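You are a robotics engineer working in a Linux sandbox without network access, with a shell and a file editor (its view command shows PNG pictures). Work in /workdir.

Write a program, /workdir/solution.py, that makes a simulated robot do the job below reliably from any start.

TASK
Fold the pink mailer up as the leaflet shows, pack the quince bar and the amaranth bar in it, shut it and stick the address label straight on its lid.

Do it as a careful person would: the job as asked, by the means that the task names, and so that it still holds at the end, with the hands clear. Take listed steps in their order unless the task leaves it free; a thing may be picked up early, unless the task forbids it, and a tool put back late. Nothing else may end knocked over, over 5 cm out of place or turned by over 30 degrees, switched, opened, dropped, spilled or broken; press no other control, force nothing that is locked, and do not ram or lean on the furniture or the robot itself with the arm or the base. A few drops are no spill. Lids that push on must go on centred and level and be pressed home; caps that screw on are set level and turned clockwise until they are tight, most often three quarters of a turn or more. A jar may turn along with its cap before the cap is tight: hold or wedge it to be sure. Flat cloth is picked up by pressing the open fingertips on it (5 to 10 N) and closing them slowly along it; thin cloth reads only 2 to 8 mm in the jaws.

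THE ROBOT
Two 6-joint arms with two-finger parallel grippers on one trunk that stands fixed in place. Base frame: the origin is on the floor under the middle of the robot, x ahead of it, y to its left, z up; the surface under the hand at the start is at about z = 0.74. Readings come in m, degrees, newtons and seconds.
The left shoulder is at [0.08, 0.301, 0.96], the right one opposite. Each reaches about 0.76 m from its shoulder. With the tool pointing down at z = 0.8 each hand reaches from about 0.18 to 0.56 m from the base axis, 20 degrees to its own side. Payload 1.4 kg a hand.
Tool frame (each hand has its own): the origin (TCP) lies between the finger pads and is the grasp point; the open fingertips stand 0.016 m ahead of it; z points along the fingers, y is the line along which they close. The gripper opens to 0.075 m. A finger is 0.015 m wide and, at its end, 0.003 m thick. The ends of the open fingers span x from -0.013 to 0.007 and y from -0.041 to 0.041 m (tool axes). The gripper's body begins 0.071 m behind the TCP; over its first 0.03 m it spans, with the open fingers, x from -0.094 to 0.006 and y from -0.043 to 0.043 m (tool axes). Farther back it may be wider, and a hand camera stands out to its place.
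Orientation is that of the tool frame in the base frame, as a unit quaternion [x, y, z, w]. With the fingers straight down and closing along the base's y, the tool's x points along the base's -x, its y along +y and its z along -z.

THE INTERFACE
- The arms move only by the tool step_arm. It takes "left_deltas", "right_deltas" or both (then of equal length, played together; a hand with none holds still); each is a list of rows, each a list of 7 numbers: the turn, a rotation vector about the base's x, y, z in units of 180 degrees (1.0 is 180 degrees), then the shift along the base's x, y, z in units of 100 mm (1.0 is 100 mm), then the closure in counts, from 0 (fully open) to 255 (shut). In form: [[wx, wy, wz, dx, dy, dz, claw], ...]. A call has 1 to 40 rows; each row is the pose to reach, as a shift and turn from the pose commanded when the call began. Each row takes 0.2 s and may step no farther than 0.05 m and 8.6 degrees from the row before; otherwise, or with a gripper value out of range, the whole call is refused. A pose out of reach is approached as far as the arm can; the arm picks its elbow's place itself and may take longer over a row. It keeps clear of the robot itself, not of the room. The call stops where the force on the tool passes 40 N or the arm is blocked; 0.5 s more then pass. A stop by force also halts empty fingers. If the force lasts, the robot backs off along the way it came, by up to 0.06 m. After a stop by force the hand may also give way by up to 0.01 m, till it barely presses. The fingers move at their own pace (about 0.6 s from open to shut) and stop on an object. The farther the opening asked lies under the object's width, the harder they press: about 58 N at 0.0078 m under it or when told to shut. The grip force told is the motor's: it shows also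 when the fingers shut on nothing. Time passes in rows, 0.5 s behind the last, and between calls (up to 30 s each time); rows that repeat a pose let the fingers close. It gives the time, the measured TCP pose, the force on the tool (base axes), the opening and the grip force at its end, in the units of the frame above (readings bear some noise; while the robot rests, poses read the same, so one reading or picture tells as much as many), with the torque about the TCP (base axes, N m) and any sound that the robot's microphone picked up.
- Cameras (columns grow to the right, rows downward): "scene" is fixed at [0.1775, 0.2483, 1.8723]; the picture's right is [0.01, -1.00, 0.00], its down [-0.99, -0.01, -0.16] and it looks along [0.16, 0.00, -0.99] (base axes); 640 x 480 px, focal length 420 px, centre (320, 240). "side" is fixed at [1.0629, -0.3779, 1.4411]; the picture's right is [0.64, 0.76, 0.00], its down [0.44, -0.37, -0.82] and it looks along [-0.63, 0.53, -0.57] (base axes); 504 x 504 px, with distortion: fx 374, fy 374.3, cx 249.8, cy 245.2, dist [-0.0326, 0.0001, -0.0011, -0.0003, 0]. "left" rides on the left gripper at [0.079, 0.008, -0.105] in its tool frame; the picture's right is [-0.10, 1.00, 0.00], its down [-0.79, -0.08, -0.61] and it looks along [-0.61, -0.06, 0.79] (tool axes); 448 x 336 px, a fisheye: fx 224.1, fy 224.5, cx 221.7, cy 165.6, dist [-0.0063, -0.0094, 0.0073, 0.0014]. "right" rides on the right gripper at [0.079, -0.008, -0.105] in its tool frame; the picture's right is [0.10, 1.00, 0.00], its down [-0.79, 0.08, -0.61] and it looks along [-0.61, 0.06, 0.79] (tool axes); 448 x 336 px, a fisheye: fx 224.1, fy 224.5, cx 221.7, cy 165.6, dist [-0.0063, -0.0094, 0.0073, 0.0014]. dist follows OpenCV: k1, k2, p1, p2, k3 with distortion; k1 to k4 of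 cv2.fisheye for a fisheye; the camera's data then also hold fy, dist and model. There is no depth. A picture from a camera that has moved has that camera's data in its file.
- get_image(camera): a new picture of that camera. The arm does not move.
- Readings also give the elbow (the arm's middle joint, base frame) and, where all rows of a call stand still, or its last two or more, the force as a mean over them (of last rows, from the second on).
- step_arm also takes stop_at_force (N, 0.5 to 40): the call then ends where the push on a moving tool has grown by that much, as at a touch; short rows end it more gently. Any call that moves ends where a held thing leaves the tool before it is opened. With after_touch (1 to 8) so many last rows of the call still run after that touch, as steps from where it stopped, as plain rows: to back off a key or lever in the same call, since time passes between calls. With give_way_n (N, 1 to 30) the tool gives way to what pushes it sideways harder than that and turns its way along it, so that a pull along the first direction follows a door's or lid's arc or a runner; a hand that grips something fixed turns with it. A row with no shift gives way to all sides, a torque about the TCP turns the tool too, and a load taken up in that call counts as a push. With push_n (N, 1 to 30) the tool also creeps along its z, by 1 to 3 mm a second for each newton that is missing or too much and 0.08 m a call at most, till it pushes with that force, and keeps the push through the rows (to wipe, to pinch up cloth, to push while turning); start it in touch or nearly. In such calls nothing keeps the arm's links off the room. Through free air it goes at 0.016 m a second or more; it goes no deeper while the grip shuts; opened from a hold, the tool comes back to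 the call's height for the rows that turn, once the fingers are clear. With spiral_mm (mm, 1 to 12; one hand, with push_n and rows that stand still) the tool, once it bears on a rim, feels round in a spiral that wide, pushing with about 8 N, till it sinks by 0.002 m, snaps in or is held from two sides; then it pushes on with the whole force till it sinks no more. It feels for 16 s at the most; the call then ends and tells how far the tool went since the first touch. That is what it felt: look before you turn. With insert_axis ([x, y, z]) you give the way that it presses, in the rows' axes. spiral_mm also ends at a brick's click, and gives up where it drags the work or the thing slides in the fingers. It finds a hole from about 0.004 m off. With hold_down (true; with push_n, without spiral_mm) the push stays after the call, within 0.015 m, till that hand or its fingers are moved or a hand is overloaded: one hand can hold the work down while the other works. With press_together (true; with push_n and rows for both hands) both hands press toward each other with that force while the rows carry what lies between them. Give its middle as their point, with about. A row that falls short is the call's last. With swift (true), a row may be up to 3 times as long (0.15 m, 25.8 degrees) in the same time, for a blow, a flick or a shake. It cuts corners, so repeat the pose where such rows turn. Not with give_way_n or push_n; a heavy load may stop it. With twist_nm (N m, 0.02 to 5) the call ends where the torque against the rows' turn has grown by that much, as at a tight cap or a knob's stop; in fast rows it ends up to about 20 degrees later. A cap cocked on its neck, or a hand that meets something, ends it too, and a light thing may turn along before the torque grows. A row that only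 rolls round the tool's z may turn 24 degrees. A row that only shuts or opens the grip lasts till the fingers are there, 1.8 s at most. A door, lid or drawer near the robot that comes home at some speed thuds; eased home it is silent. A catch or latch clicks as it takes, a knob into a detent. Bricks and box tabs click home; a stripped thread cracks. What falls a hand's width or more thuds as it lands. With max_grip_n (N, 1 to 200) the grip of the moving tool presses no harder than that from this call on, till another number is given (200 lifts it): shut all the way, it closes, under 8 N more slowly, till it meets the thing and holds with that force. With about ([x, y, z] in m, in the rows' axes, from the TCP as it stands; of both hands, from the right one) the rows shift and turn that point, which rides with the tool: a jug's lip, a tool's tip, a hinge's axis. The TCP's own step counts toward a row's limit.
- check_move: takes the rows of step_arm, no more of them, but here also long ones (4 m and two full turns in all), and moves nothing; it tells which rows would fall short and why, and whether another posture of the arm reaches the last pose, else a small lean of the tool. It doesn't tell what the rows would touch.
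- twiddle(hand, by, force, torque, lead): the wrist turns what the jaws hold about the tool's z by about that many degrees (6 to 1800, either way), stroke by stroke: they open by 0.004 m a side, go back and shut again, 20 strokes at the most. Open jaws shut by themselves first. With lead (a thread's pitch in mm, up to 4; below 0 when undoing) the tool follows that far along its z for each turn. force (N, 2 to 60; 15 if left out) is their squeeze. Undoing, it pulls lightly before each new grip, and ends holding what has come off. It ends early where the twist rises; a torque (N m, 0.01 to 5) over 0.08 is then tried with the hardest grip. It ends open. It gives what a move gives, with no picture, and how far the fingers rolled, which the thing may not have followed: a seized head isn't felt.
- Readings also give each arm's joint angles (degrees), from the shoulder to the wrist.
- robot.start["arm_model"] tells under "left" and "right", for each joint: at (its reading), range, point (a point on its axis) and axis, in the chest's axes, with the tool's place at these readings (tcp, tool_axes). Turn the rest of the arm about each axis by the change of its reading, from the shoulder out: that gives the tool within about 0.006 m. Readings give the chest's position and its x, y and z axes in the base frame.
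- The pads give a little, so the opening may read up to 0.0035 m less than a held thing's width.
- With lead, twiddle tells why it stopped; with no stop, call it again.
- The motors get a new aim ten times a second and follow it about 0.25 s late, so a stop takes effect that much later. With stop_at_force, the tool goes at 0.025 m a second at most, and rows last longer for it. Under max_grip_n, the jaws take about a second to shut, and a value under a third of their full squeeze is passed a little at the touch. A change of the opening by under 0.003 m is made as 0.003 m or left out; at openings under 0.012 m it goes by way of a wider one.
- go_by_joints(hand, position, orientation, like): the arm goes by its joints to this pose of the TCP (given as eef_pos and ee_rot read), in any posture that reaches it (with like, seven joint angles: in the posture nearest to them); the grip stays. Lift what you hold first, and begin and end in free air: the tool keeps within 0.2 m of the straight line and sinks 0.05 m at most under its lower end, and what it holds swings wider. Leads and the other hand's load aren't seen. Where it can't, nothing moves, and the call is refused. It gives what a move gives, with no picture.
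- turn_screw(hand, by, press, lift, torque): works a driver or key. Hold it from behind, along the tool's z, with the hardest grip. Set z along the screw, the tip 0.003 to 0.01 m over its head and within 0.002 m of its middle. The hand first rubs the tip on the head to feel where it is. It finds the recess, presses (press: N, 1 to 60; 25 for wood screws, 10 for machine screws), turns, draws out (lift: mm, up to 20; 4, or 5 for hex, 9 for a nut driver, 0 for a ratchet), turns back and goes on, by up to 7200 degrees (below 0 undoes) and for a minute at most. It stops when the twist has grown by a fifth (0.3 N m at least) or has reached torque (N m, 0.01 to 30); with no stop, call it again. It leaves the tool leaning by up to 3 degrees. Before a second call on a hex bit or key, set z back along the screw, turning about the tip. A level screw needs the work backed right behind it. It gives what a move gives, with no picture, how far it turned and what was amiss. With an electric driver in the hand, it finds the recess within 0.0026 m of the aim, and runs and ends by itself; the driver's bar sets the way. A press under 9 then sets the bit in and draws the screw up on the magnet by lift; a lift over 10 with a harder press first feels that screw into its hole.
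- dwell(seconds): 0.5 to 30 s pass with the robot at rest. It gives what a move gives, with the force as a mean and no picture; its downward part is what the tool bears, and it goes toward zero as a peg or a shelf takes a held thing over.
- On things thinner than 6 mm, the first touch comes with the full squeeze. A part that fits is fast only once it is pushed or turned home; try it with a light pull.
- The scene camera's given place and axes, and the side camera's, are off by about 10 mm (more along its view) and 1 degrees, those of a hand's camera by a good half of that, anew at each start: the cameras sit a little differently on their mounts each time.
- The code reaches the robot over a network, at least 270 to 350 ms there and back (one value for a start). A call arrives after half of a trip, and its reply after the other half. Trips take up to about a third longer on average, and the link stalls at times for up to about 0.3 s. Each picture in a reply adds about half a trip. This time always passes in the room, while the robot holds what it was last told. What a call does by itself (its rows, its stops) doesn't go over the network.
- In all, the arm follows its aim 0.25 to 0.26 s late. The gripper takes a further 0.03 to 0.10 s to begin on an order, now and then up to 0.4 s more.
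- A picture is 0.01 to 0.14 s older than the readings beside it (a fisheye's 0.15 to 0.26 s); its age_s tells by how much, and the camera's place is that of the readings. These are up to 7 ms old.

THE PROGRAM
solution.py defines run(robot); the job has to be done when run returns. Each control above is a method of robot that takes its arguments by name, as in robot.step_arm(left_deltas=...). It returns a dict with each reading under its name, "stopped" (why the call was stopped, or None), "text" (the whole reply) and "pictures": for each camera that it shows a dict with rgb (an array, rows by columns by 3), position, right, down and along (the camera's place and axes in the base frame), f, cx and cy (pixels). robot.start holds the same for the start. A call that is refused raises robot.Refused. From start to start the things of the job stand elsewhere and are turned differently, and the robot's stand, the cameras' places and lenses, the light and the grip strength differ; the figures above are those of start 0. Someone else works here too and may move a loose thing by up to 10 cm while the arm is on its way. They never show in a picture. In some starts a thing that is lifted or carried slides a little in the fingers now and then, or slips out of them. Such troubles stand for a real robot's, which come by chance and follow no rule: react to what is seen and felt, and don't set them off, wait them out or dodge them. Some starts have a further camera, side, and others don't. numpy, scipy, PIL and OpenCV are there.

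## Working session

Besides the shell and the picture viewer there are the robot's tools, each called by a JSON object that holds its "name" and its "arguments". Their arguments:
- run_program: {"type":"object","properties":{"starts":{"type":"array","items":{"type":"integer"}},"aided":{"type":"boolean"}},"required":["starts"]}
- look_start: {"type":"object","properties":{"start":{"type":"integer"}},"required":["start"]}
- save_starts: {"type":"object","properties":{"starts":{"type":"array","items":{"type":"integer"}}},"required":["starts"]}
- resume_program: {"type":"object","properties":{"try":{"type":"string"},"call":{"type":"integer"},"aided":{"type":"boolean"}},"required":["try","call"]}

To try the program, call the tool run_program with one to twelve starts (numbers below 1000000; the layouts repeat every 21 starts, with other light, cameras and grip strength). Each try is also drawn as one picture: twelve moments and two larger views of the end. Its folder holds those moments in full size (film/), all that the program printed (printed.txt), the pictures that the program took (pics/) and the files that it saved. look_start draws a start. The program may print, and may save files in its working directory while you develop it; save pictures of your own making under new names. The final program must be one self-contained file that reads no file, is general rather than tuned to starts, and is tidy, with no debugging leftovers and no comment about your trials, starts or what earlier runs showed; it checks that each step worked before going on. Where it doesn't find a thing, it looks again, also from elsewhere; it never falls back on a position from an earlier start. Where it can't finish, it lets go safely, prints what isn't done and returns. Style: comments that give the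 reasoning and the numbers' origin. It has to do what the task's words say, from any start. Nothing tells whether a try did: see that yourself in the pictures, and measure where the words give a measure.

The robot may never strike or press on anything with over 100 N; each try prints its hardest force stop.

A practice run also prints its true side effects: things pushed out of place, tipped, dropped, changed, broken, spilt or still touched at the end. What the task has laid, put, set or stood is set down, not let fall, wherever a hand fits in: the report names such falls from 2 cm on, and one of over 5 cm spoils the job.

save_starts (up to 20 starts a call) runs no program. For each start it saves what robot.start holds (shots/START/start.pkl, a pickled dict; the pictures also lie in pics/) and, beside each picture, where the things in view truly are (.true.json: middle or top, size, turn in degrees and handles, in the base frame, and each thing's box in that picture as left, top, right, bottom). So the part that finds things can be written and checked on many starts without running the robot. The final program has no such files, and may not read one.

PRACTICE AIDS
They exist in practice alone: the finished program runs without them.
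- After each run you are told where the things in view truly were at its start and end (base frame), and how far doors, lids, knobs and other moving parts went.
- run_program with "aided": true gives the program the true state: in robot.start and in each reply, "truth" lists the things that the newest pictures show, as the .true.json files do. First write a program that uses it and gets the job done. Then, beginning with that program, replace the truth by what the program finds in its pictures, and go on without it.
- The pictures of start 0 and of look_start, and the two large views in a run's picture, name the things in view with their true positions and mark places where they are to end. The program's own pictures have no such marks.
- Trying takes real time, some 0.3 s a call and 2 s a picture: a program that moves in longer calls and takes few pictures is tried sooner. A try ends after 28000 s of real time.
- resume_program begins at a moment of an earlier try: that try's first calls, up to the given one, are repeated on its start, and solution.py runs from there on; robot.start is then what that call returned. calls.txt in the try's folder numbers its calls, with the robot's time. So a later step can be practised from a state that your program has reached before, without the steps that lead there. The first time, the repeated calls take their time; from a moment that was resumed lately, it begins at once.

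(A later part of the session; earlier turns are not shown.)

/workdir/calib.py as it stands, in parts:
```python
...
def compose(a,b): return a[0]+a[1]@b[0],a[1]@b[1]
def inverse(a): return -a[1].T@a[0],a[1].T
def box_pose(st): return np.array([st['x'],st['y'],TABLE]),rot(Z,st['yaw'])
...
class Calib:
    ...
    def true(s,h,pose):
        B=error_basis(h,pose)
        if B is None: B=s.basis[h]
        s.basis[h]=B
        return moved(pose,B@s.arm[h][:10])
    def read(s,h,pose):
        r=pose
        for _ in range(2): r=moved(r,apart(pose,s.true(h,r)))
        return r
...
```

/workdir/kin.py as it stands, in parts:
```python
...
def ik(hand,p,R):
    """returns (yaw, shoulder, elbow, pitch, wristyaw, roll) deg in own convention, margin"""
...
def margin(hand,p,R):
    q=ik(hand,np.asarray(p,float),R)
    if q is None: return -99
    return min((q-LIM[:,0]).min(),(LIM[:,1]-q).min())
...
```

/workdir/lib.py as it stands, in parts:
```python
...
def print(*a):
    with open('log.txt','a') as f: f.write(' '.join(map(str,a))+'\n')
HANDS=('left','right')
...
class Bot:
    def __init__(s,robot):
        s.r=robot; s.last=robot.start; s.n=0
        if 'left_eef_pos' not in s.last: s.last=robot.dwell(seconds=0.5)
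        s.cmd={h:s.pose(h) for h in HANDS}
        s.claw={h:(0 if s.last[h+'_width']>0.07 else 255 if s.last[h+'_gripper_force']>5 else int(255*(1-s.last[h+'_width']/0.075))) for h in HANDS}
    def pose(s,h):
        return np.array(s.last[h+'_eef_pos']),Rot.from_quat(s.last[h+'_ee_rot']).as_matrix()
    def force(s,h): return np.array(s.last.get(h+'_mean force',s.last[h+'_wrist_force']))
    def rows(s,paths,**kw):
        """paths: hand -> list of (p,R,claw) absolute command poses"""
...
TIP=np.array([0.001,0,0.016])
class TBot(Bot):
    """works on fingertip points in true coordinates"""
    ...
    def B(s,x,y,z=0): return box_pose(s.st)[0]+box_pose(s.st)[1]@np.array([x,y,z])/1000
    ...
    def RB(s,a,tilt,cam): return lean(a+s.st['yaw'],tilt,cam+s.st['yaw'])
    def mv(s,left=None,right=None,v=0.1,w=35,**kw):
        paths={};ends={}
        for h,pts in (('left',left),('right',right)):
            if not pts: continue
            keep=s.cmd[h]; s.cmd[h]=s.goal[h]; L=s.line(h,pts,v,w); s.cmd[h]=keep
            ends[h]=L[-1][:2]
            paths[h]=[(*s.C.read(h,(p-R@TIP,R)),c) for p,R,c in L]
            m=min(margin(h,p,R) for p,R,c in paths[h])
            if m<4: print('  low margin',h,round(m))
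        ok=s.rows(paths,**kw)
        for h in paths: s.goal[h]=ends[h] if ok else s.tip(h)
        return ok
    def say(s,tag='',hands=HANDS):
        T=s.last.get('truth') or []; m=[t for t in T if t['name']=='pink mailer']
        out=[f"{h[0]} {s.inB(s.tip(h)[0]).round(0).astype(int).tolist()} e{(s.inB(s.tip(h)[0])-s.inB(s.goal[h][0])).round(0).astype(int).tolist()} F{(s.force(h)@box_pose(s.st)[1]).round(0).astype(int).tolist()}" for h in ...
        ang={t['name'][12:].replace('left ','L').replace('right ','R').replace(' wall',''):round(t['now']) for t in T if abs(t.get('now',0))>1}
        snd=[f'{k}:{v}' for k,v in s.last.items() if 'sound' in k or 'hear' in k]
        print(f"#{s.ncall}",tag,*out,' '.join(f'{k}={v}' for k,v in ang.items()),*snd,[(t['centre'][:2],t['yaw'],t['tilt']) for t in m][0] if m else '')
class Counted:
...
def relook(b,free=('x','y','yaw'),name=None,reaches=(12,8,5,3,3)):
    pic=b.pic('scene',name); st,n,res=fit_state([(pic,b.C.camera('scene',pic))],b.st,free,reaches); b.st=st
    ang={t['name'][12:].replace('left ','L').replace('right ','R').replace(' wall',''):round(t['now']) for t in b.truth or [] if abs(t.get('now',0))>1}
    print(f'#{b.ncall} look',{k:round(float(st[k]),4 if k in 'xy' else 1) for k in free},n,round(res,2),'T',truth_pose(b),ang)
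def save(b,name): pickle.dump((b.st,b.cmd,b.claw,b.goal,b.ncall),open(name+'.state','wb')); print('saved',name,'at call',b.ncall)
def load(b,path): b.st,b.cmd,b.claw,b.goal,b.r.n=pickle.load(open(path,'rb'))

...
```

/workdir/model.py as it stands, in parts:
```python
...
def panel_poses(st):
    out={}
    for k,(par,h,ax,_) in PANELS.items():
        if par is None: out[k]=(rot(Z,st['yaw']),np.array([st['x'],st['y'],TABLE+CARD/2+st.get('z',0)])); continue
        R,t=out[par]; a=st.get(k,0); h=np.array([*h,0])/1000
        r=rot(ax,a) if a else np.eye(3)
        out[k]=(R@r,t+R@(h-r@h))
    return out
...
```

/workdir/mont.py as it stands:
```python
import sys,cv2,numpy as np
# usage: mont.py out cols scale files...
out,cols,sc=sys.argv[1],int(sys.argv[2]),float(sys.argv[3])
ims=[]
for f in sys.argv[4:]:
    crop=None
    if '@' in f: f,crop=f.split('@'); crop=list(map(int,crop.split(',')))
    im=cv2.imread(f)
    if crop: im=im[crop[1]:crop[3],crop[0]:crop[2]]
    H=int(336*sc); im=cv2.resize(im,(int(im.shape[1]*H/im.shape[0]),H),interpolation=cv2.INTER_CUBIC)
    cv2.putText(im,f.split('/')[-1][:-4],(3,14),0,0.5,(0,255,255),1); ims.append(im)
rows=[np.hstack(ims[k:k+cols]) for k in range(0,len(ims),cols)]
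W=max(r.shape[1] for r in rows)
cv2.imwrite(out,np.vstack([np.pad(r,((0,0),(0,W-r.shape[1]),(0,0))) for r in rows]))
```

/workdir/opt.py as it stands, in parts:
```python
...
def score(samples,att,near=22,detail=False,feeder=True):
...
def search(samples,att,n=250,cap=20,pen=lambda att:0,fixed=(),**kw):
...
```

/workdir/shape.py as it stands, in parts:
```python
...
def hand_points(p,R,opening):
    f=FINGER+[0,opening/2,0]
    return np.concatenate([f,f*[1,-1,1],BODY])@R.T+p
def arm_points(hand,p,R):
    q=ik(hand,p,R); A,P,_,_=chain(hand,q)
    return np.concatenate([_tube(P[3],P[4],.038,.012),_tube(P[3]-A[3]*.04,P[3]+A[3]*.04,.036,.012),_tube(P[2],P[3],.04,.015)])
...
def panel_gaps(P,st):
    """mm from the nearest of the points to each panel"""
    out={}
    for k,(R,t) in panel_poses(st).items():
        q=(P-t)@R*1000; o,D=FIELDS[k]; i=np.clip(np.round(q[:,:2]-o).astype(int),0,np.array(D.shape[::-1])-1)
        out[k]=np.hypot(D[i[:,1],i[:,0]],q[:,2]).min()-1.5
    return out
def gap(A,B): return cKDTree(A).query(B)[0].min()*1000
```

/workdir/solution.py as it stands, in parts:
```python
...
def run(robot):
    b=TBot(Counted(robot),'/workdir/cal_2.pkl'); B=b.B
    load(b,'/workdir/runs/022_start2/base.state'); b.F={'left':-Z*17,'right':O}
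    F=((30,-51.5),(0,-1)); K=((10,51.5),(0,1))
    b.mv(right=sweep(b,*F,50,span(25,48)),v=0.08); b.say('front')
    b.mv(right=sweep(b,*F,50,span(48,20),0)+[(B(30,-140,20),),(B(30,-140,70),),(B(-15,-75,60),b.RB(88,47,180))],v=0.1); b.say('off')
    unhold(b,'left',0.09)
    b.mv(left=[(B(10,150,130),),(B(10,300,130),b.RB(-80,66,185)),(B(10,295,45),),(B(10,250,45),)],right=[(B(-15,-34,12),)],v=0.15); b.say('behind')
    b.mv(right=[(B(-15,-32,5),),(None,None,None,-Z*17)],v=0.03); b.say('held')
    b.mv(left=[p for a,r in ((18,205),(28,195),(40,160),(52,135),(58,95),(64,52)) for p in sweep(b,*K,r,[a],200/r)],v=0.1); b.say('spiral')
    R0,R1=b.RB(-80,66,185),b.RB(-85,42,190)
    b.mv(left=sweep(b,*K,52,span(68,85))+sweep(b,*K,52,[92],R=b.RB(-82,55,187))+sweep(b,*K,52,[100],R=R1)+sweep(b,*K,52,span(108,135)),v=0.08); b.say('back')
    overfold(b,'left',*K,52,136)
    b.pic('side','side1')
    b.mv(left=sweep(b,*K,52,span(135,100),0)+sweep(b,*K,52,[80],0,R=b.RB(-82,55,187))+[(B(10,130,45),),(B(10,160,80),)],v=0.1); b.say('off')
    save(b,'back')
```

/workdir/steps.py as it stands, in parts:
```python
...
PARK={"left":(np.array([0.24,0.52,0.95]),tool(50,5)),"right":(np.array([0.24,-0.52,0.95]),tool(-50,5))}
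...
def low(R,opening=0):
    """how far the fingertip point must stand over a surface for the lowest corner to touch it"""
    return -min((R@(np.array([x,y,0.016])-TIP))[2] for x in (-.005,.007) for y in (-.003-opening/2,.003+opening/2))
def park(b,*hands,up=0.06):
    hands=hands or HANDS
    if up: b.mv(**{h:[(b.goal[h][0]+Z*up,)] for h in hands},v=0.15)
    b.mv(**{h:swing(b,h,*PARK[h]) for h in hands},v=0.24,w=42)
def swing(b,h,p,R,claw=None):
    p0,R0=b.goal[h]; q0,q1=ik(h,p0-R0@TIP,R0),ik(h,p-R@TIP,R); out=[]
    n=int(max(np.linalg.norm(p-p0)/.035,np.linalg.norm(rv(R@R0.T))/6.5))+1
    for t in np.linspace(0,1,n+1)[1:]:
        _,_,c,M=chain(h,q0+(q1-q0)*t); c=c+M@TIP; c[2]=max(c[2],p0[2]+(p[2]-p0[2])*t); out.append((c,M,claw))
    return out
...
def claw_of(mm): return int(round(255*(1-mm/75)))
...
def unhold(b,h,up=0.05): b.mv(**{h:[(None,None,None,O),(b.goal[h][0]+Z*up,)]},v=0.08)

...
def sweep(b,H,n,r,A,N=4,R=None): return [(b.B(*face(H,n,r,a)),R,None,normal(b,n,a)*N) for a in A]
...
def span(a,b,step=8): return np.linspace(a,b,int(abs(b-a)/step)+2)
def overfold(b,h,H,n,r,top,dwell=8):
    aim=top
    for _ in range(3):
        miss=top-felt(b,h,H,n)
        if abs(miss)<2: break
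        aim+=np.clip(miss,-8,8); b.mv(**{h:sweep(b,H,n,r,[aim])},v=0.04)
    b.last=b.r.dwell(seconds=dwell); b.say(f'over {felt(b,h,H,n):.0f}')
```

{"name": "resume_program", "arguments": {"try": "022_start2", "call": 41, "aided": true}}

```text
start 2: the program ran to its end; ended at 149 s after 10 calls; force stops 0; side effects: dulces box is still touched; picture: runs/025_start2/film.png
truly, at the start (base frame, m): pink mailer middle [0.375, -0.019, 0.741], turned -68.0 degrees; quince bar middle [0.354, 0.323, 0.75], turned 17.0 degrees; pink mailer inside top [0.378, -0.018, 0.743], turned -68.0 degrees; amaranth bar middle [0.543, 0.259, 0.749], turned -116.0 degrees; address label middle [0.458, -0.297, 0.815], turned -123.0 degrees; pink mailer front wall middle [0.296, -0.051, 0.741], turned to 0.0 degrees (shut 90.0, open 0.0); pink mailer right front ear middle [0.337, -0.15, 0.741], turned to -0.0 degrees (shut 90.0, open 0.0); pink mailer left inner wall middle [0.301, 0.163, 0.741], turned to -0.0 degrees (shut 90.0, open 0.0); pink mailer left wall top middle [0.315, 0.129, 0.741], turned to -0.0 degrees (shut 90.0, open 0.0); pink mailer right outer wall middle [0.421, -0.133, 0.741], turned to -0.0 degrees (shut 90.0, open 0.0); pink mailer left outer wall middle [0.329, 0.094, 0.741], turned to -0.0 degrees (shut 90.0, open 0.0); pink mailer right wall top middle [0.435, -0.167, 0.741], turned to -0.0 degrees (shut 90.0, open 0.0); pink mailer left back ear middle [0.412, 0.112, 0.741], turned to 0.0 degrees (shut 90.0, open 0.0); pink mailer left front ear middle [0.256, 0.049, 0.741], turned to -0.0 degrees (shut 90.0, open 0.0); pink mailer right inner wall middle [0.448, -0.201, 0.741], turned to -0.0 degrees (shut 90.0, open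 0.0); pink mailer right back ear middle [0.493, -0.088, 0.741], turned to 0.0 degrees (shut 90.0, open 0.0)
truly, at the end (base frame, m): pink mailer middle [0.399, 0.028, 0.741], turned -6.0 degrees; quince bar middle [0.356, 0.467, 0.75], turned 0.0 degrees; pink mailer inside top [0.4, 0.032, 0.743], turned -6.0 degrees; amaranth bar middle [0.49, 0.466, 0.749], turned -180.0 degrees; address label middle [0.458, -0.297, 0.815], turned -123.0 degrees; pink mailer front wall middle [0.391, -0.056, 0.749], turned to 12.9 degrees (shut 90.0, open 0.0); pink mailer lid middle [0.416, 0.191, 0.777], turned to -0.5 degrees (shut 90.0, open 0.0); pink mailer tuck flap middle [0.423, 0.268, 0.801], turned to 0.0 degrees (shut 90.0, open 0.0); pink mailer left front ear middle [0.284, -0.044, 0.749], turned to 0.0 degrees (shut 90.0, open 0.0); pink mailer right lid wing middle [0.517, 0.181, 0.777], turned to 0.1 degrees (shut 90.0, open 0.0); pink mailer left outer wall middle [0.278, 0.04, 0.742], turned to 0.6 degrees (shut 90.0, open 0.0); pink mailer back wall middle [0.408, 0.112, 0.752], turned to 17.7 degrees (shut 90.0, open 0.0); pink mailer left lid wing middle [0.314, 0.201, 0.777], turned to 0.0 degrees (shut 90.0, open 0.0); pink mailer right front ear middle [0.498, -0.065, 0.749], turned to 0.1 degrees (shut 90.0, open 0.0); pink mailer right outer wall middle [0.521, 0.016, 0.742], turned to 0.6 degrees (shut 90.0, open 0.0); pink mailer left wall top middle [0.24, 0.044, 0.742], turned to 0.0 degrees (shut 90.0, open 0.0)
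truly, parts that move: pink mailer front wall turns from 90 (shut) to 0 (open) degrees: 0 at the start, 0 to 31.9 on the way, 12.9 at the end; pink mailer right front ear turns from 90 (shut) to 0 (open) degrees: -0 at the start, -0 to 0.1 on the way, 0.1 at the end; pink mailer left inner wall turns from 90 (shut) to 0 (open) degrees: -0 at the start, -0 to -0 on the way, -0 at the end; pink mailer left wall top turns from 90 (shut) to 0 (open) degrees: -0 at the start, -0 to -0 on the way, 0 at the end; pink mailer right outer wall turns from 90 (shut) to 0 (open) degrees: -0 at the start, -0 to 2.7 on the way, 0.6 at the end; pink mailer left outer wall turns from 90 (shut) to 0 (open) degrees: -0 at the start, -0 to 2.7 on the way, 0.6 at the end; pink mailer right wall top turns from 90 (shut) to 0 (open) degrees: -0 at the start, -0 to 0.2 on the way, 0.1 at the end; pink mailer left back ear turns from 90 (shut) to 0 (open) degrees: 0 at the start, 0 to 0 on the way, 0 at the end
```

```bash
cd /workdir && cat $(ls -d runs/* | tail -1)/log.txt
```

```text
#42 front l [5, 27, 2] e[-5, -3, -1] F[1, 2, 24] r [30, -89, 39] e[0, -1, 4] F[-1, -3, -4] front=32 back=19 Router=2 Louter=2 ([0.4, 0.028], -6.0, 9)
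#43 off l [7, 26, 0] e[-3, -4, -3] F[1, 1, 21] r [-16, -77, 62] e[-1, -2, 2] F[2, 0, -1] back=18 front=13 ([0.4, 0.027], -6.0, 0)
  low margin left -11
  note: ['left hand out of reach, approached as far as the arm can: row 12 (row 12: joint 4 at its end (1 is at the shoulder); short by 0.015 m and 5.0 degrees)']
#45 behind l [9, 286, 129] e[0, 0, 0] F[-5, -4, 1] r [-15, -36, 15] e[0, 0, 0] F[0, -1, 2] front=13 back=18 ([0.4, 0.028], -6.0, 5)
#46 held l [9, 286, 129] e[0, 0, 0] F[-3, -2, 0] r [-19, -35, 1] e[-4, -3, -4] F[1, -1, 21] front=13 back=18 ([0.4, 0.028], -6.0, 0)
#47 spiral l [9, 71, 54] e[-1, -8, 8] F[-4, -1, 2] r [-18, -35, 1] e[-3, -3, -4] F[1, -1, 20] front=13 back=18 ([0.4, 0.028], -6.0, 0)
#48 back l [9, 14, 41] e[-1, -3, 0] F[-3, 1, 2] r [-18, -34, 1] e[-3, -2, -4] F[1, -1, 19] front=13 back=18 ([0.4, 0.028], -6.0, 0)
#49 over 138 l [9, 14, 41] e[-1, -4, 0] F[-2, 1, 1] r [-18, -34, 1] e[-3, -2, -4] F[1, -1, 19] front=13 back=18 ([0.399, 0.028], -6.0, 0)
#51 off l [9, 159, 80] e[-1, -1, 0] F[1, -1, -2] r [-18, -34, 1] e[-3, -2, -4] F[1, -1, 20] front=13 back=18 ([0.399, 0.028], -6.0, 0)
saved back at call 51
```

```bash
cd /workdir && cat > dry.py <<'E'
"""offline run of solution.py with an ideal robot: reports joint margins and hand gaps"""
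import sys,os,builtins; sys.path.insert(0,'/workdir'); os.chdir('/workdir/tmp')
import lib; from steps import *
class Fake:
    class Refused(Exception): pass
    def __init__(s):
        s.pose={h:(PARK[h][0]-PARK[h][1]@TIP,PARK[h][1]) for h in HANDS}; s.claw={h:0 for h in HANDS}; s.start=s.reply(); s.t=0
    def reply(s):
        d=dict(stopped=None,text='',time=0)
        for h in HANDS: d.update({h+'_eef_pos':s.pose[h][0],h+'_ee_rot':Rot.from_matrix(s.pose[h][1]).as_quat(),h+'_width':.075*(1-s.claw[h]/255),h+'_gripper_force':0,h+'_wrist_force':O,h+'_torque':O})
        return d
    def dwell(s,seconds): s.t+=seconds; return s.reply()
    def step_arm(s,**kw):
        p0=dict(s.b.cmd); rows={h:kw[h+'_deltas'] for h in HANDS if h+'_deltas' in kw}; n=len(list(rows.values())[0]); worst=999; s.t+=n*.2+.9
        s.pose=dict(p0); s.claw=dict(s.b.claw); low=9
        for k in range(n):
            for h,r in rows.items():
                r=np.array(r[k]); s.pose[h]=(p0[h][0]+r[3:6]/10,Rot.from_rotvec(r[:3]*np.pi).as_matrix()@p0[h][1]); s.claw[h]=r[6]
            if k%2==0 or k==n-1:
                T={h:s.b.C.true(h,s.pose[h]) for h in HANDS}
                if any(ik(h,*T[h]) is None for h in HANDS): continue
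                C=[np.concatenate([hand_points(*T[h],.075*(1-s.claw[h]/255))[::3],arm_points(h,*T[h])[::3]]) for h in HANDS]
                g=gap(*C)
                if g<worst: worst,at=g,k
        if worst<32: lib.print(f'  hands {worst:.0f} mm at row {at}/{n}')
        return s.reply()
fake=Fake()
_init=lib.TBot.__init__
def init(s,*a,**k): _init(s,*a,**k); fake.b=s
lib.TBot.__init__=init; lib.TBot.pic=lambda s,*a,**k:None; lib.TBot.say=lambda s,tag='',*a:lib.print('-',tag)
import steps; steps.relook=lambda *a,**k:None; steps.save=lambda *a:None; steps.felt=lambda *a:136; steps.DRY=True
open('log.txt','w').close()
import solution; solution.run(fake)
builtins.print(open('log.txt').read().replace('\n- ',' | '),'time',round(fake.t))
E
python - <<'E'
import re
s=open('/workdir/lib.py').read()
s=s.replace("""        m=min(margin(h,p,R) for p,R,c in paths[h])
        if m<2: print('  low margin',h,round(m))
    ok=s.rows""","""        M=[margin(h,p,R) for p,R,c in paths[h]]; k=int(np.argmin(M))
        if M[k]<5: q=ik(h,*paths[h][k][:2]); print('  low margin',h,round(M[k]),f'row {k}/{len(M)}',None if q is None else q.round(0))
    ok=s.rows""")
open('/workdir/lib.py','w').write(s)
s=open('/workdir/solution.py').read()
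s=s.replace("b.RB(-80,66,185)","b.RB(-68,66,195)").replace("b.RB(-82,55,187)","b.RB(-76,55,192)")
s=s.replace("    b.mv(right=sweep(b,*F,50,span(25,48)),v=0.08); b.say('front')","    b.mv(right=sweep(b,*F,50,span(25,52)),v=0.08); b.say('front')")
open('/workdir/solution.py','w').write(s)
E
python dry.py
```

```text
- front | off | behind | held | spiral | back | over 136 | off
 time 36
```

```bash
cd /workdir && cat >> solution.py <<'E'
    unhold(b,'right',0.06)
    RH=b.RB(-40,6,180)
    b.mv(right=[(B(40,-150,70),b.RB(88,48,170)),(B(40,-150,14),)],left=[(B(0,200,280),b.RB(-60,20,180)),(B(-20,0,290),RH),(B(-25,10,120),),(B(-25,24,14),)],v=0.15); b.say('above')
    b.mv(left=[(B(-25,26,3),),(None,None,None,-Z*18)],v=0.03); b.say('held')
    F=((35,-51.5),(0,-1))
    b.mv(right=[(B(35,-100,14),)]+sweep(b,*F,48,span(25,133)),v=0.08); b.say('front')
    overfold(b,'right',*F,48,134)
    b.pic('side','side2')
    b.mv(right=sweep(b,*F,48,span(133,70),0)+[(B(35,-110,50),),(B(35,-130,90),)],v=0.1)
    unhold(b,'left',0.1); b.mv(left=[(B(-25,-10,260),)],v=0.15); park(b,up=0); b.say('done')
    b.st.update(front=78,back=78); relook(b,('x','y','yaw','front','back','lid'),'walls'); save(b,'walls')
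E
python dry.py
```

```text
- front | off | behind | held | spiral | back | over 136 | off
  low margin left -99 row 13/24 None | above | held | front | over 136
  low margin left -6 row 5/6 [-39.  42.  36.  94.   0. -34.]
  low margin left -4 row 0/15 [-33.  40.  40.  92.   1. -31.] | done
 time 76
```

```bash
cd /workdir && python - <<'E'
s=open('/workdir/dry.py').read()
s=s.replace("low=9","low={}")
s=s.replace("                g=gap(*C)\n","""                g=gap(*C)
                for h,c in zip(HANDS,C):
                    if h in rows and not np.any(s.b.F[h]) and kw.get('free',True):
                        G=panel_gaps(c,s.b.st); m=min(G,key=G.get)
                        if G[m]<low.get(h,(4,))[0] and c[:,2].min()>TABLE+.012: low[h]=(round(G[m]),m,k,n)
""")
s=s.replace("        return s.reply()\nfake","        if low: lib.print('  near',low)\n        return s.reply()\nfake")
open('/workdir/dry.py','w').write(s)
s=open('/workdir/solution.py').read()
s=s.replace("    unhold(b,'right',0.06)","    b.st.update(back=80,front=25); unhold(b,'right',0.06)")
s=s.replace("[(B(0,200,280),b.RB(-60,20,180)),(B(-20,0,290),RH),(B(-25,10,120),),(B(-25,24,14),)]","[(B(-40,170,180),b.RB(-50,40,170)),(B(-60,110,255),b.RB(-35,30,160)),(B(-40,10,255),),(B(-25,0,130),RH),(B(-25,24,14),)]")
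s=s.replace("b.mv(left=[(B(-25,-10,260),)],v=0.15)","b.st.update(front=78); b.mv(left=[(B(-40,0,170),b.RB(-35,15,170)),(B(-50,0,255),b.RB(-35,30,160)),(B(-80,140,255),)],v=0.15)")
open('/workdir/solution.py','w').write(s)
E
python dry.py
```

```text
- front | off | behind | held | spiral | back | over 136 | off
  near {'left': (-1, 'lid', 21, 22)} | above | held
  near {'right': (-1, 'front', 4, 20)} | front | over 136 | done
 time 77
```

{"name": "resume_program", "arguments": {"try": "022_start2", "call": 41, "aided": true}}

```text
start 2: the program ran to its end; ended at 190 s after 22 calls; force stops 0; side effects: none; picture: runs/026_start2/film.png
truly, at the start (base frame, m): pink mailer middle [0.375, -0.019, 0.741], turned -68.0 degrees; quince bar middle [0.354, 0.323, 0.75], turned 17.0 degrees; pink mailer inside top [0.378, -0.018, 0.743], turned -68.0 degrees; amaranth bar middle [0.543, 0.259, 0.749], turned -116.0 degrees; address label middle [0.458, -0.297, 0.815], turned -123.0 degrees; pink mailer front wall middle [0.296, -0.051, 0.741], turned to 0.0 degrees (shut 90.0, open 0.0); pink mailer right front ear middle [0.337, -0.15, 0.741], turned to -0.0 degrees (shut 90.0, open 0.0); pink mailer left inner wall middle [0.301, 0.163, 0.741], turned to -0.0 degrees (shut 90.0, open 0.0); pink mailer left wall top middle [0.315, 0.129, 0.741], turned to -0.0 degrees (shut 90.0, open 0.0); pink mailer right outer wall middle [0.421, -0.133, 0.741], turned to -0.0 degrees (shut 90.0, open 0.0); pink mailer left outer wall middle [0.329, 0.094, 0.741], turned to -0.0 degrees (shut 90.0, open 0.0); pink mailer right wall top middle [0.435, -0.167, 0.741], turned to -0.0 degrees (shut 90.0, open 0.0); pink mailer left back ear middle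 [0.412, 0.112, 0.741], turned to 0.0 degrees (shut 90.0, open 0.0); pink mailer left front ear middle [0.256, 0.049, 0.741], turned to -0.0 degrees (shut 90.0, open 0.0); pink mailer right inner wall middle [0.448, -0.201, 0.741], turned to -0.0 degrees (shut 90.0, open 0.0); pink mailer right back ear middle [0.493, -0.088, 0.741], turned to 0.0 degrees (shut 90.0, open 0.0)
truly, at the end (base frame, m): pink mailer middle [0.399, 0.022, 0.741], turned -5.0 degrees; quince bar middle [0.356, 0.467, 0.75], turned 0.0 degrees; pink mailer inside top [0.399, 0.026, 0.743], turned -5.0 degrees; amaranth bar middle [0.49, 0.466, 0.749], turned -180.0 degrees; address label middle [0.458, -0.297, 0.815], turned -123.0 degrees; label feeder middle [0.494, -0.321, 0.777], turned -123.0 degrees; pink mailer tuck flap middle [0.41, 0.149, 0.924], turned to 0.5 degrees (shut 90.0, open 0.0); pink mailer left lid wing middle [0.306, 0.127, 0.85], turned to 0.0 degrees (shut 90.0, open 0.0); pink mailer lid middle [0.407, 0.119, 0.85], turned to 0.1 degrees (shut 90.0, open 0.0)
truly, parts that move: pink mailer front wall turns from 90 (shut) to 0 (open) degrees: 0 at the start, 0 to 135.5 on the way, 80.1 at the end; pink mailer right front ear turns from 90 (shut) to 0 (open) degrees: -0 at the start, -2 to 0.1 on the way, -1.3 at the end; pink mailer left inner wall turns from 90 (shut) to 0 (open) degrees: -0 at the start, -0 to -0 on the way, -0 at the end; pink mailer left wall top turns from 90 (shut) to 0 (open) degrees: -0 at the start, -0 to -0 on the way, 0 at the end; pink mailer right outer wall turns from 90 (shut) to 0 (open) degrees: -0 at the start, -0 to 2.7 on the way, 0 at the end; pink mailer left outer wall turns from 90 (shut) to 0 (open) degrees: -0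 at the start, -0 to 2.7 on the way, 0.1 at the end; pink mailer right wall top turns from 90 (shut) to 0 (open) degrees: -0 at the start, -0 to 0.2 on the way, 0.1 at the end; pink mailer left back ear turns from 90 (shut) to 0 (open) degrees: 0 at the start, 0 to 0 on the way, 0 at the end
```

```bash
cd /workdir && R=$(ls -d runs/* | tail -1); cat $R/log.txt; python mont.py tmp/m.png 3 1.1 $R/side1.png@100,80,400,380 $R/side2.png@100,80,400,380 $R/walls.png@200,110,480,350
```

```text
#42 front l [5, 27, 2] e[-5, -3, -1] F[1, 2, 23] r [30, -86, 42] e[0, 0, 4] F[-1, -3, -6] front=36 back=19 Router=2 Louter=2 ([0.4, 0.027], -6.0, 8)
#43 off l [7, 26, 0] e[-3, -4, -3] F[1, 1, 20] r [-16, -76, 62] e[-1, -1, 2] F[2, 0, 0] back=18 front=15 ([0.4, 0.027], -6.0, 0)
#45 behind l [9, 250, 44] e[-1, 0, -1] F[2, 3, -3] r [-15, -36, 15] e[0, -2, 3] F[0, 0, 1] front=15 back=18 ([0.398, 0.02], -6.0, 2)
#46 held l [9, 250, 44] e[-1, 0, -1] F[2, 2, -2] r [-17, -38, 2] e[-2, -6, -3] F[0, 1, 18] front=15 back=18 ([0.398, 0.02], -6.0, 0)
#47 spiral l [10, 76, 49] e[0, -3, 3] F[2, 5, 1] r [-18, -38, 2] e[-3, -6, -3] F[0, 1, 17] back=58 front=15 ([0.398, 0.02], -6.0, 0)
#48 back l [9, 17, 41] e[-1, -1, -1] F[-2, 2, 3] r [-18, -38, 2] e[-3, -6, -3] F[0, 0, 18] back=124 front=15 ([0.398, 0.02], -6.0, 0)
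#49 over 137 l [9, 17, 41] e[-1, -1, -1] F[-2, 2, 3] r [-18, -38, 2] e[-3, -6, -3] F[1, 0, 17] back=124 front=15 ([0.398, 0.02], -6.0, 0)
#51 off l [9, 159, 80] e[-1, -1, 0] F[-3, -2, -1] r [-18, -38, 2] e[-3, -6, -3] F[2, -1, 15] front=15 back=69 ([0.398, 0.02], -6.0, 0)
saved back at call 51
#53 above l [-26, 24, 13] e[-1, 0, -1] F[-5, 4, 2] r [41, -152, 15] e[1, -2, 1] F[-1, -1, 1] back=69 front=15 ([0.398, 0.02], -6.0, 0)
#54 held l [-28, 25, 0] e[-3, -1, -3] F[1, 1, 24] r [41, -152, 15] e[1, -2, 1] F[-1, 0, 1] back=68 front=15 ([0.398, 0.02], -6.0, 0)
#55 front l [-29, 27, 0] e[-4, 1, -3] F[1, 1, 24] r [34, -24, 40] e[-1, -2, 0] F[2, -3, 3] back=67 front=133 ([0.399, 0.022], -5.0, 0)
#57 over 134 l [-29, 27, 0] e[-4, 1, -3] F[2, 1, 24] r [34, -23, 38] e[-1, -3, 0] F[-2, -4, 4] back=67 front=136 Rfront ear=-2 Lfront ear=-2 ([0.399, 0.022], -5.0, 0)
#62 done l [-204, 472, 208] e[0, -1, -2] F[-2, -3, -1] r [-104, -563, 210] e[-1, -2, 0] F[1, -1, -2]  ([0.399, 0.022], -5.0, 0)
#63 look {'x': 0.3958, 'y': 0.0225, 'yaw': -4.9, 'front': 80.8, 'back': 67.1, 'lid': 0.0} 173 0.2 T ([0.399, 0.022], -5.0, 0) {}
saved walls at call 63
```

View /workdir/tmp/m.png

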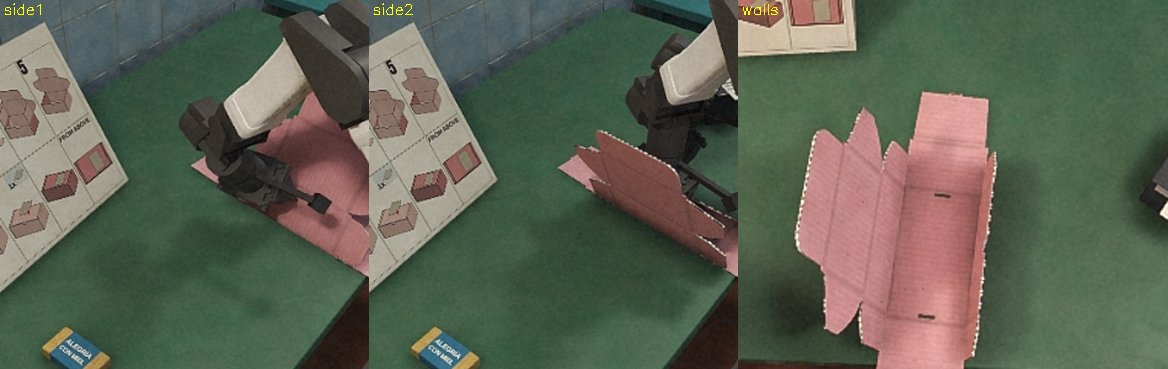

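```bash
cd /workdir && cat >> steps.py <<'E'
def on(st,name,x,y,off=4.5):
    """world point just off a panel's outer face at blank coordinates x,y (mm), and the way that folds it"""
    R,t=panel_poses(st)[name]; return R@np.array([x,y,-off])/1000+t,R[:,2]
def mir(s,a,t,c): return (a,t,c) if s>0 else (180-a,t,180-c)
E
cat > tmp/o2.py <<'E'
import sys; sys.path.insert(0,'/workdir')
from opt import *
S=lambda **k:dict(x=.385,y=.02,yaw=-90,front=80,back=76,**k)
def loc(st,*a): return tuple((on(st,*a)[0]-box_pose(st)[0])@box_pose(st)[1]*1000)
for name,sg,pre,att in (('fearR',-1,{},(170,48,-90)),('bearR',1,{'fearR':78},(160,48,-90))):
  for cam in (-90,-45):
    sm=[]
    for a in (45,90,132):
        st=S(**pre,**{name:a}); sm.append((st,{'right':loc(st,name,121,sg*73),'left':(-20,0,3)}))
    st=S(**pre); sm.append((st,{'right':loc(st,name,124,sg*73,14)}))
    print(name); search(sm,{'right':(*att[:2],cam),'left':(30,20,225)},n=160,near=14)
E
time python tmp/o2.py
```

```text
fearR
{'right': (158, 56, -86), 'left': (63, 1, 184)} {'r.fearR': 3, 'hands': 3, 'r.feeder': 4, 'r.joint': 17, 'r.table': 18, 'l.base': 18}
fearR
{'right': (188, 7, -148), 'left': (-24, 4, 248)} {'l.lid': -1, 'r.fearR': -1, 'hands': -1, 'r.feeder': 22, 'r.joint': 24, 'l.joint': 35}
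bearR
{'right': (169, 25, -131), 'left': (-139, 0, 245)} {'r.bearR': -1, 'l.lid': -1, 'r.wingR': -1, 'r.feeder': -1, 'hands': 0, 'l.joint': 34}
bearR
{'right': (179, 25, 46), 'left': (-40, 1, 284)} {'l.wingL': -1, 'r.wingR': -1, 'r.bearR': -1, 'hands': 1, 'r.joint': 1, 'r.feeder': 2}
real	0m16.433s
user	0m16.182s
sys	0m0.169s
```

```bash
cd /workdir && cat > tmp/o2.py <<'E'
import sys; sys.path.insert(0,'/workdir')
from opt import *
S=lambda **k:dict(x=.385,y=.04,yaw=-90,front=80,back=76,**k)
def loc(st,*a): return tuple((on(st,*a)[0]-box_pose(st)[0])@box_pose(st)[1]*1000)
for L in ((0,20,180),(15,25,195),(20,20,205),(10,30,190)):
    print(L,score([(S(),{'left':(-25,0,3)})],{'left':L},detail=True))
for name,sg,pre in (('fearR',-1,{}),('bearR',1,{'fearR':78})):
  for R in ((180,45,0),(180,45,-90),(165,45,-15),(165,45,-105),(150,45,-30),(150,50,-120),(195,45,15),(195,45,-75),(180,55,-90),(165,55,-105),(180,35,180)):
    out=[]
    for a,off in ((0,16),(0,4.5),(45,4.5),(90,4.5),(132,4.5)):
        st=S(**pre,**{name:a}); d=score([(st,{'right':loc(st,name,121,sg*73,off),'left':(-25,0,3)})],{'right':R,'left':(15,25,195)},detail=True,near=10)
        out.append(' '.join(f'{k}:{v}' for k,v in d.items() if v<6 and k[0]!='l'))
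    print(name,R,' | '.join(out))
E
time python tmp/o2.py
```

```text
(0, 20, 180) {'l.base': 21, 'l.joint': 58, 'l.table': 64, 'l.trunk': 94}
(15, 25, 195) {'l.front': 15, 'l.table': 52, 'l.joint': 56, 'l.trunk': 89}
(20, 20, 205) {'l.lid': 11, 'l.joint': 61, 'l.table': 63, 'l.trunk': 90}
(10, 30, 190) {'l.front': 13, 'l.table': 40, 'l.joint': 53, 'l.trunk': 91}
fearR (180, 45, 0) r.feeder:-3 r.fearR:-1 | r.feeder:-3 r.fearR:-1 | r.feeder:-3 r.fearR:-1 | r.fearR:1 r.feeder:3 | r.fearR:-1
fearR (180, 45, -90) r.fearR:0 | r.fearR:-1 | r.fearR:0 | r.wingR:1 | r.fearR:4
fearR (165, 45, -15) r.feeder:-3 r.fearR:0 | r.feeder:-3 r.fearR:-1 | r.feeder:-3 r.fearR:-1 | r.fearR:-1 r.feeder:2 | r.fearR:-1
fearR (165, 45, -105) r.fearR:-1 | r.fearR:-1 | r.fearR:1 |  | r.fearR:2
fearR (150, 45, -30) r.feeder:-3 r.fearR:1 | r.feeder:-3 r.fearR:-1 | r.feeder:-3 r.fearR:-1 | r.fearR:-1 | r.fearR:-1
fearR (150, 50, -120) r.feeder:2 r.fearR:2 | r.fearR:-1 r.feeder:2 | r.fearR:5 | r.fearR:5 | r.fearR:1
fearR (195, 45, 15) r.feeder:-3 r.fearR:-1 | r.feeder:-3 r.fearR:-1 | r.feeder:-3 r.fearR:-1 | r.fearR:-1 r.feeder:2 | r.fearR:0
fearR (195, 45, -75) r.fearR:-1 | r.fearR:-1 | r.fearR:-1 | r.wingR:-1 | r.wingR:-1
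fearR (180, 55, -90) r.fearR:-1 r.feeder:4 | r.fearR:0 r.feeder:5 | r.fearR:1 | r.wingR:3 | r.wingR:5
fearR (165, 55, -105) r.fearR:-1 r.feeder:0 | r.fearR:-1 r.feeder:1 | r.fearR:3 |  | r.fearR:3
fearR (180, 35, 180) r.fearR:1 r.joint:3 | r.fearR:-1 r.joint:3 | r.fearR:-1 r.joint:3 | r.joint:-1 r.fearR:5 | ik:-50.73437753566462
bearR (180, 45, 0) r.feeder:-3 r.bearR:-1 | r.feeder:-3 r.bearR:-1 | r.feeder:-3 r.bearR:-1 | r.bearR:1 r.feeder:3 | r.bearR:0
bearR (180, 45, -90) r.bearR:3 | r.bearR:-1 | r.bearR:0 | r.wingR:-1 | r.wingR:-1
bearR (165, 45, -15) r.feeder:-3 r.bearR:0 | r.feeder:-3 r.wingR:-1 | r.feeder:-3 r.bearR:-1 | r.bearR:-1 r.feeder:2 | r.bearR:1
bearR (165, 45, -105) r.bearR:0 | r.bearR:-1 | r.bearR:-1 | r.wingR:1 | r.wingR:-1
bearR (150, 45, -30) r.feeder:-3 r.bearR:-1 | r.feeder:-3 r.bearR:-1 | r.feeder:-3 r.bearR:-1 | r.bearR:-1 | r.bearR:3
bearR (150, 50, -120) r.bearR:-1 r.feeder:2 | r.bearR:-1 r.feeder:2 | r.bearR:0 | r.bearR:5 | r.wingR:3
bearR (195, 45, 15) r.feeder:-3 r.wingR:-1 | r.feeder:-3 r.wingR:-1 | r.feeder:-3 r.wingR:-1 | r.bearR:-1 r.feeder:2 | r.wingR:-1
bearR (195, 45, -75)  | r.bearR:-1 | r.wingR:1 | r.wingR:-1 | r.bearR:-1
bearR (180, 55, -90) r.feeder:3 r.bearR:5 | r.bearR:-1 r.feeder:5 | r.bearR:2 | r.wingR:2 | r.wingR:-1
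bearR (165, 55, -105) r.feeder:0 r.bearR:1 | r.bearR:-1 r.feeder:1 | r.bearR:-1 |  | r.wingR:-1
bearR (180, 35, 180) r.bearR:0 | r.bearR:-1 | r.bearR:-1 | r.joint:2 r.bearR:5 | r.joint:-2 r.wingR:2
real	0m1.618s
user	0m1.690s
sys	0m0.072s
```

```bash
cd /workdir && cat >> steps.py <<'E'
def carry(b,h,goal,x=-35,cam=180):
    """pinch the front wall from above and set the box down at goal"""
    p,_=on(b.st,'front',x,-51.5-40,0); lean_=90-b.st['front']; R=b.RB(90,lean_,cam); up=-R[:,2]
    b.mv(**{h:swing(b,h,p+up*0.07+Z*0.02,R,claw_of(44))},v=0.2); b.mv(**{h:[(p+up*0.04,),(p,),(None,None,255),(None,)]},v=0.08); b.say('pinch',[h]); print(b.last[h+'_width'])
    rel=compose(inverse(box_pose(b.st)),(p,R)); now=np.array([b.st[k] for k in ('x','y','yaw')]); d=np.array(goal)-now; d[2]=(d[2]+180)%360-180
    P=[compose(box_pose(dict(zip(('x','y','yaw'),now+d*t))),rel) for t in np.linspace(0,1,9)]
    b.mv(**{h:[(p+Z*0.008,R) for p,R in P]+[P[-1]]},v=0.08,w=30); b.say('carried',[h])
    b.st.update(zip(('x','y','yaw'),now+d)); p,R=P[-1]
    b.mv(**{h:[(None,None,claw_of(44)),(None,),(p-R[:,2]*0.08,)]},v=0.08)
def ears(b,s):
    h,g=HANDS[s>0],HANDS[s<0]; B=lambda x,y,z:b.B(s*x,y,z); att=lambda *a:b.RB(*mir(s,*a)); S='R' if s>0 else 'L'
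    RH=att(0,20,180)
    b.mv(**{g:swing(b,g,B(-40,-10,130),RH,255)+[(B(-22,0,12),)],h:swing(b,h,B(150,-120,100),att(150,48,-120),255)},v=0.2)
    b.mv(**{g:[(B(-20,0,3),),(None,None,None,-Z*17)]},v=0.03); b.say('held')
    for name,sg,az0 in (('fear'+S,-1,150),('bear'+S,1,195)):
        def wp(a,off=4.5,N=3):
            p,n=on({**b.st,name:a},name,s*121,sg*72,off); az_=az0+(150-az0)*np.clip(a/110,0,1)
            return (p,att(az_,48,az_+90),None,n*N)
        p,R,_,_=wp(0,26)
        b.mv(**{h:([(B(190,-20,60),),(B(185,105,60),R)] if sg>0 else [])+[(p-R[:,2]*0.04,R),(p,)]},v=0.15)
        b.mv(**{h:[wp(a) for a in span(0,132,12)]},v=0.08); b.say(name)
        b.last=b.r.dwell(seconds=6)
        p,R,_,_=wp(60,10)
        b.mv(**{h:[wp(a,N=0) for a in span(132,70,15)]+[(p,),(p-R[:,2]*0.05,)]},v=0.1); b.say('off',[h]); b.st[name]=76
    b.mv(**{g:[(None,None,None,O),(B(-40,-10,130),)]},v=0.15)
E
cat > solution.py <<'E'
import sys; sys.path.insert(0,'/workdir')
from steps import *
def run(robot):
    b=TBot(Counted(robot),'/workdir/cal_2.pkl'); B=b.B
    load(b,'/workdir/runs/026_start2/walls.state')
    b.mv(left=[(B(-200,100,230),b.RB(-35,20,160)),(B(-150,-40,190),)],v=0.2)
    carry(b,'left',(0.385,0.07,-90)); park(b,'left',up=0.03)
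    relook(b,('x','y','yaw','front','back','lid'),'A'); save(b,'A')
    ears(b,1); park(b,up=0.03); relook(b,('x','y','yaw','front','back','lid','fearR','bearR'),'E1')
    ears(b,-1); park(b,up=0.03); relook(b,('x','y','yaw','front','back','lid','fearL','bearL'),'E2'); save(b,'E')
E
python dry.py
```

```text
Traceback (most recent call last):
  File "/workdir/dry.py", line 38, in <module>
    import solution; solution.run(fake)
                     ~~~~~~~~~~~~^^^^^^
  File "/workdir/solution.py", line 7, in run
    carry(b,'left',(0.385,0.07,-90)); park(b,'left',up=0.03)
    ~~~~~^^^^^^^^^^^^^^^^^^^^^^^^^^^
  File "/workdir/steps.py", line 134, in carry
    b.mv(**{h:swing(b,h,p+up*0.07+Z*0.02,R,claw_of(44))},v=0.2); b.mv(**{h:[(p+up*0.04,),(p,),(None,None,255),(None,)]},v=0.08); b.say('pinch',[h]); print(b.last[h+'_width'])
              ~~~~~^^^^^^^^^^^^^^^^^^^^^^^^^^^^^^^^^^^^
  File "/workdir/steps.py", line 22, in swing
    _,_,c,M=chain(h,q0+(q1-q0)*t); c=c+M@TIP; c[2]=max(c[2],p0[2]+(p[2]-p0[2])*t); out.append((c,M,claw))
                        ~~^~~
TypeError: unsupported operand type(s) for -: 'NoneType' and 'float'
```

```bash
cd /workdir && python - <<'E'
s=open('/workdir/steps.py').read()
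s=s.replace("p,_=on(b.st,'front',x,-51.5-40,0); lean_=90-b.st['front']; R=b.RB(90,lean_,cam); up=-R[:,2]","p=b.B(x,-51.5,42); R=b.RB(0,10,cam); up=-R[:,2]")
s=s.replace("[(p+Z*0.008,R) for p,R in P]","[(p+Z*0.006,R) for p,R in P]")
open('/workdir/steps.py','w').write(s)
E
python dry.py
```

```text
  near {'left': (-1, 'front', 8, 11)} | pinch
0.0
  near {'left': (-1, 'tuck', 17, 18)} | carried
  near {'left': (-1, 'front', 0, 9)} | held
  near {'right': (0, 'fearR', 0, 14)} | fearR | off
  near {'right': (-1, 'bearR', 2, 14)} | bearR | off | held
  near {'left': (-1, 'fearL', 13, 14)} | fearL | off
  low margin left -99 row 7/12 None
  near {'left': (-1, 'bearL', 2, 14)} | bearL | off
 time 120
```

```bash
cd /workdir && sed -i "s/('bear'+S,1,195)/('bear'+S,1,180)/; s/(B(185,105,60),R)/(B(180,92,60),R)/" steps.py && python dry.py
```

```text
  near {'left': (-1, 'front', 8, 11)} | pinch
0.0
  near {'left': (-1, 'tuck', 17, 18)} | carried
  near {'left': (-1, 'front', 0, 9)} | held
  near {'right': (0, 'fearR', 0, 14)} | fearR | off
  near {'right': (-1, 'bearR', 2, 14)} | bearR | off | held
  near {'left': (-1, 'fearL', 13, 14)} | fearL | off
  near {'left': (-1, 'bearL', 0, 14)} | bearL | off
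 time 119
```

{"name": "resume_program", "arguments": {"try": "026_start2", "call": 63, "aided": true}}

```text
start 2: the program ran to its end; ended at 313 s after 36 calls; force stops 0; side effects: none; picture: runs/027_start2/film.png
truly, at the start (base frame, m): pink mailer middle [0.375, -0.019, 0.741], turned -68.0 degrees; quince bar middle [0.354, 0.323, 0.75], turned 17.0 degrees; pink mailer inside top [0.378, -0.018, 0.743], turned -68.0 degrees; amaranth bar middle [0.543, 0.259, 0.749], turned -116.0 degrees; address label middle [0.458, -0.297, 0.815], turned -123.0 degrees; pink mailer front wall middle [0.296, -0.051, 0.741], turned to 0.0 degrees (shut 90.0, open 0.0); pink mailer right front ear middle [0.337, -0.15, 0.741], turned to -0.0 degrees (shut 90.0, open 0.0); pink mailer left inner wall middle [0.301, 0.163, 0.741], turned to -0.0 degrees (shut 90.0, open 0.0); pink mailer left wall top middle [0.315, 0.129, 0.741], turned to -0.0 degrees (shut 90.0, open 0.0); pink mailer right outer wall middle [0.421, -0.133, 0.741], turned to -0.0 degrees (shut 90.0, open 0.0); pink mailer left outer wall middle [0.329, 0.094, 0.741], turned to -0.0 degrees (shut 90.0, open 0.0); pink mailer right wall top middle [0.435, -0.167, 0.741], turned to -0.0 degrees (shut 90.0, open 0.0); pink mailer left back ear middle [0.412, 0.112, 0.741], turned to 0.0 degrees (shut 90.0, open 0.0); pink mailer left front ear middle [0.256, 0.049, 0.741], turned to -0.0 degrees (shut 90.0, open 0.0); pink mailer right inner wall middle [0.448, -0.201, 0.741], turned to -0.0 degrees (shut 90.0, open 0.0); pink mailer right back ear middle [0.493, -0.088, 0.741], turned to 0.0 degrees (shut 90.0, open 0.0)
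truly, at the end (base frame, m): pink mailer middle [0.401, 0.064, 0.741], turned -96.0 degrees; quince bar middle [0.356, 0.467, 0.75], turned 0.0 degrees; pink mailer inside top [0.405, 0.064, 0.743], turned -96.0 degrees; amaranth bar middle [0.49, 0.466, 0.749], turned -180.0 degrees; address label middle [0.458, -0.297, 0.815], turned -123.0 degrees; label feeder middle [0.494, -0.321, 0.777], turned -123.0 degrees; pink mailer left inner wall middle [0.421, 0.259, 0.742], turned to -0.0 degrees (shut 90.0, open 0.0); pink mailer left wall top middle [0.418, 0.223, 0.742], turned to -0.0 degrees (shut 90.0, open 0.0); pink mailer left front ear middle [0.361, 0.176, 0.775], turned to 15.9 degrees (shut 90.0, open 0.0); pink mailer left outer wall middle [0.414, 0.186, 0.742], turned to 0.1 degrees (shut 90.0, open 0.0)
truly, parts that move: pink mailer front wall turns from 90 (shut) to 0 (open) degrees: 0 at the start, 0 to 135.5 on the way, 80.3 at the end; pink mailer right front ear turns from 90 (shut) to 0 (open) degrees: -0 at the start, -2 to 137.5 on the way, 80.6 at the end; pink mailer left inner wall turns from 90 (shut) to 0 (open) degrees: -0 at the start, -0 to -0 on the way, -0 at the end; pink mailer left wall top turns from 90 (shut) to 0 (open) degrees: -0 at the start, -0 to 0.1 on the way, -0 at the end; pink mailer right outer wall turns from 90 (shut) to 0 (open) degrees: -0 at the start, -0.2 to 2.7 on the way, 0.1 at the end; pink mailer left outer wall turns from 90 (shut) to 0 (open) degrees: -0 at the start, -0 to 2.7 on the way, 0.1 at the end; pink mailer right wall top turns from 90 (shut) to 0 (open) degrees: -0 at the start, -0 to 0.2 on the way, 0 at the end; pink mailer left back ear turns from 90 (shut) to 0 (open) degrees: 0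 at the start, -1.5 to 0 on the way, -1.5 at the end
```

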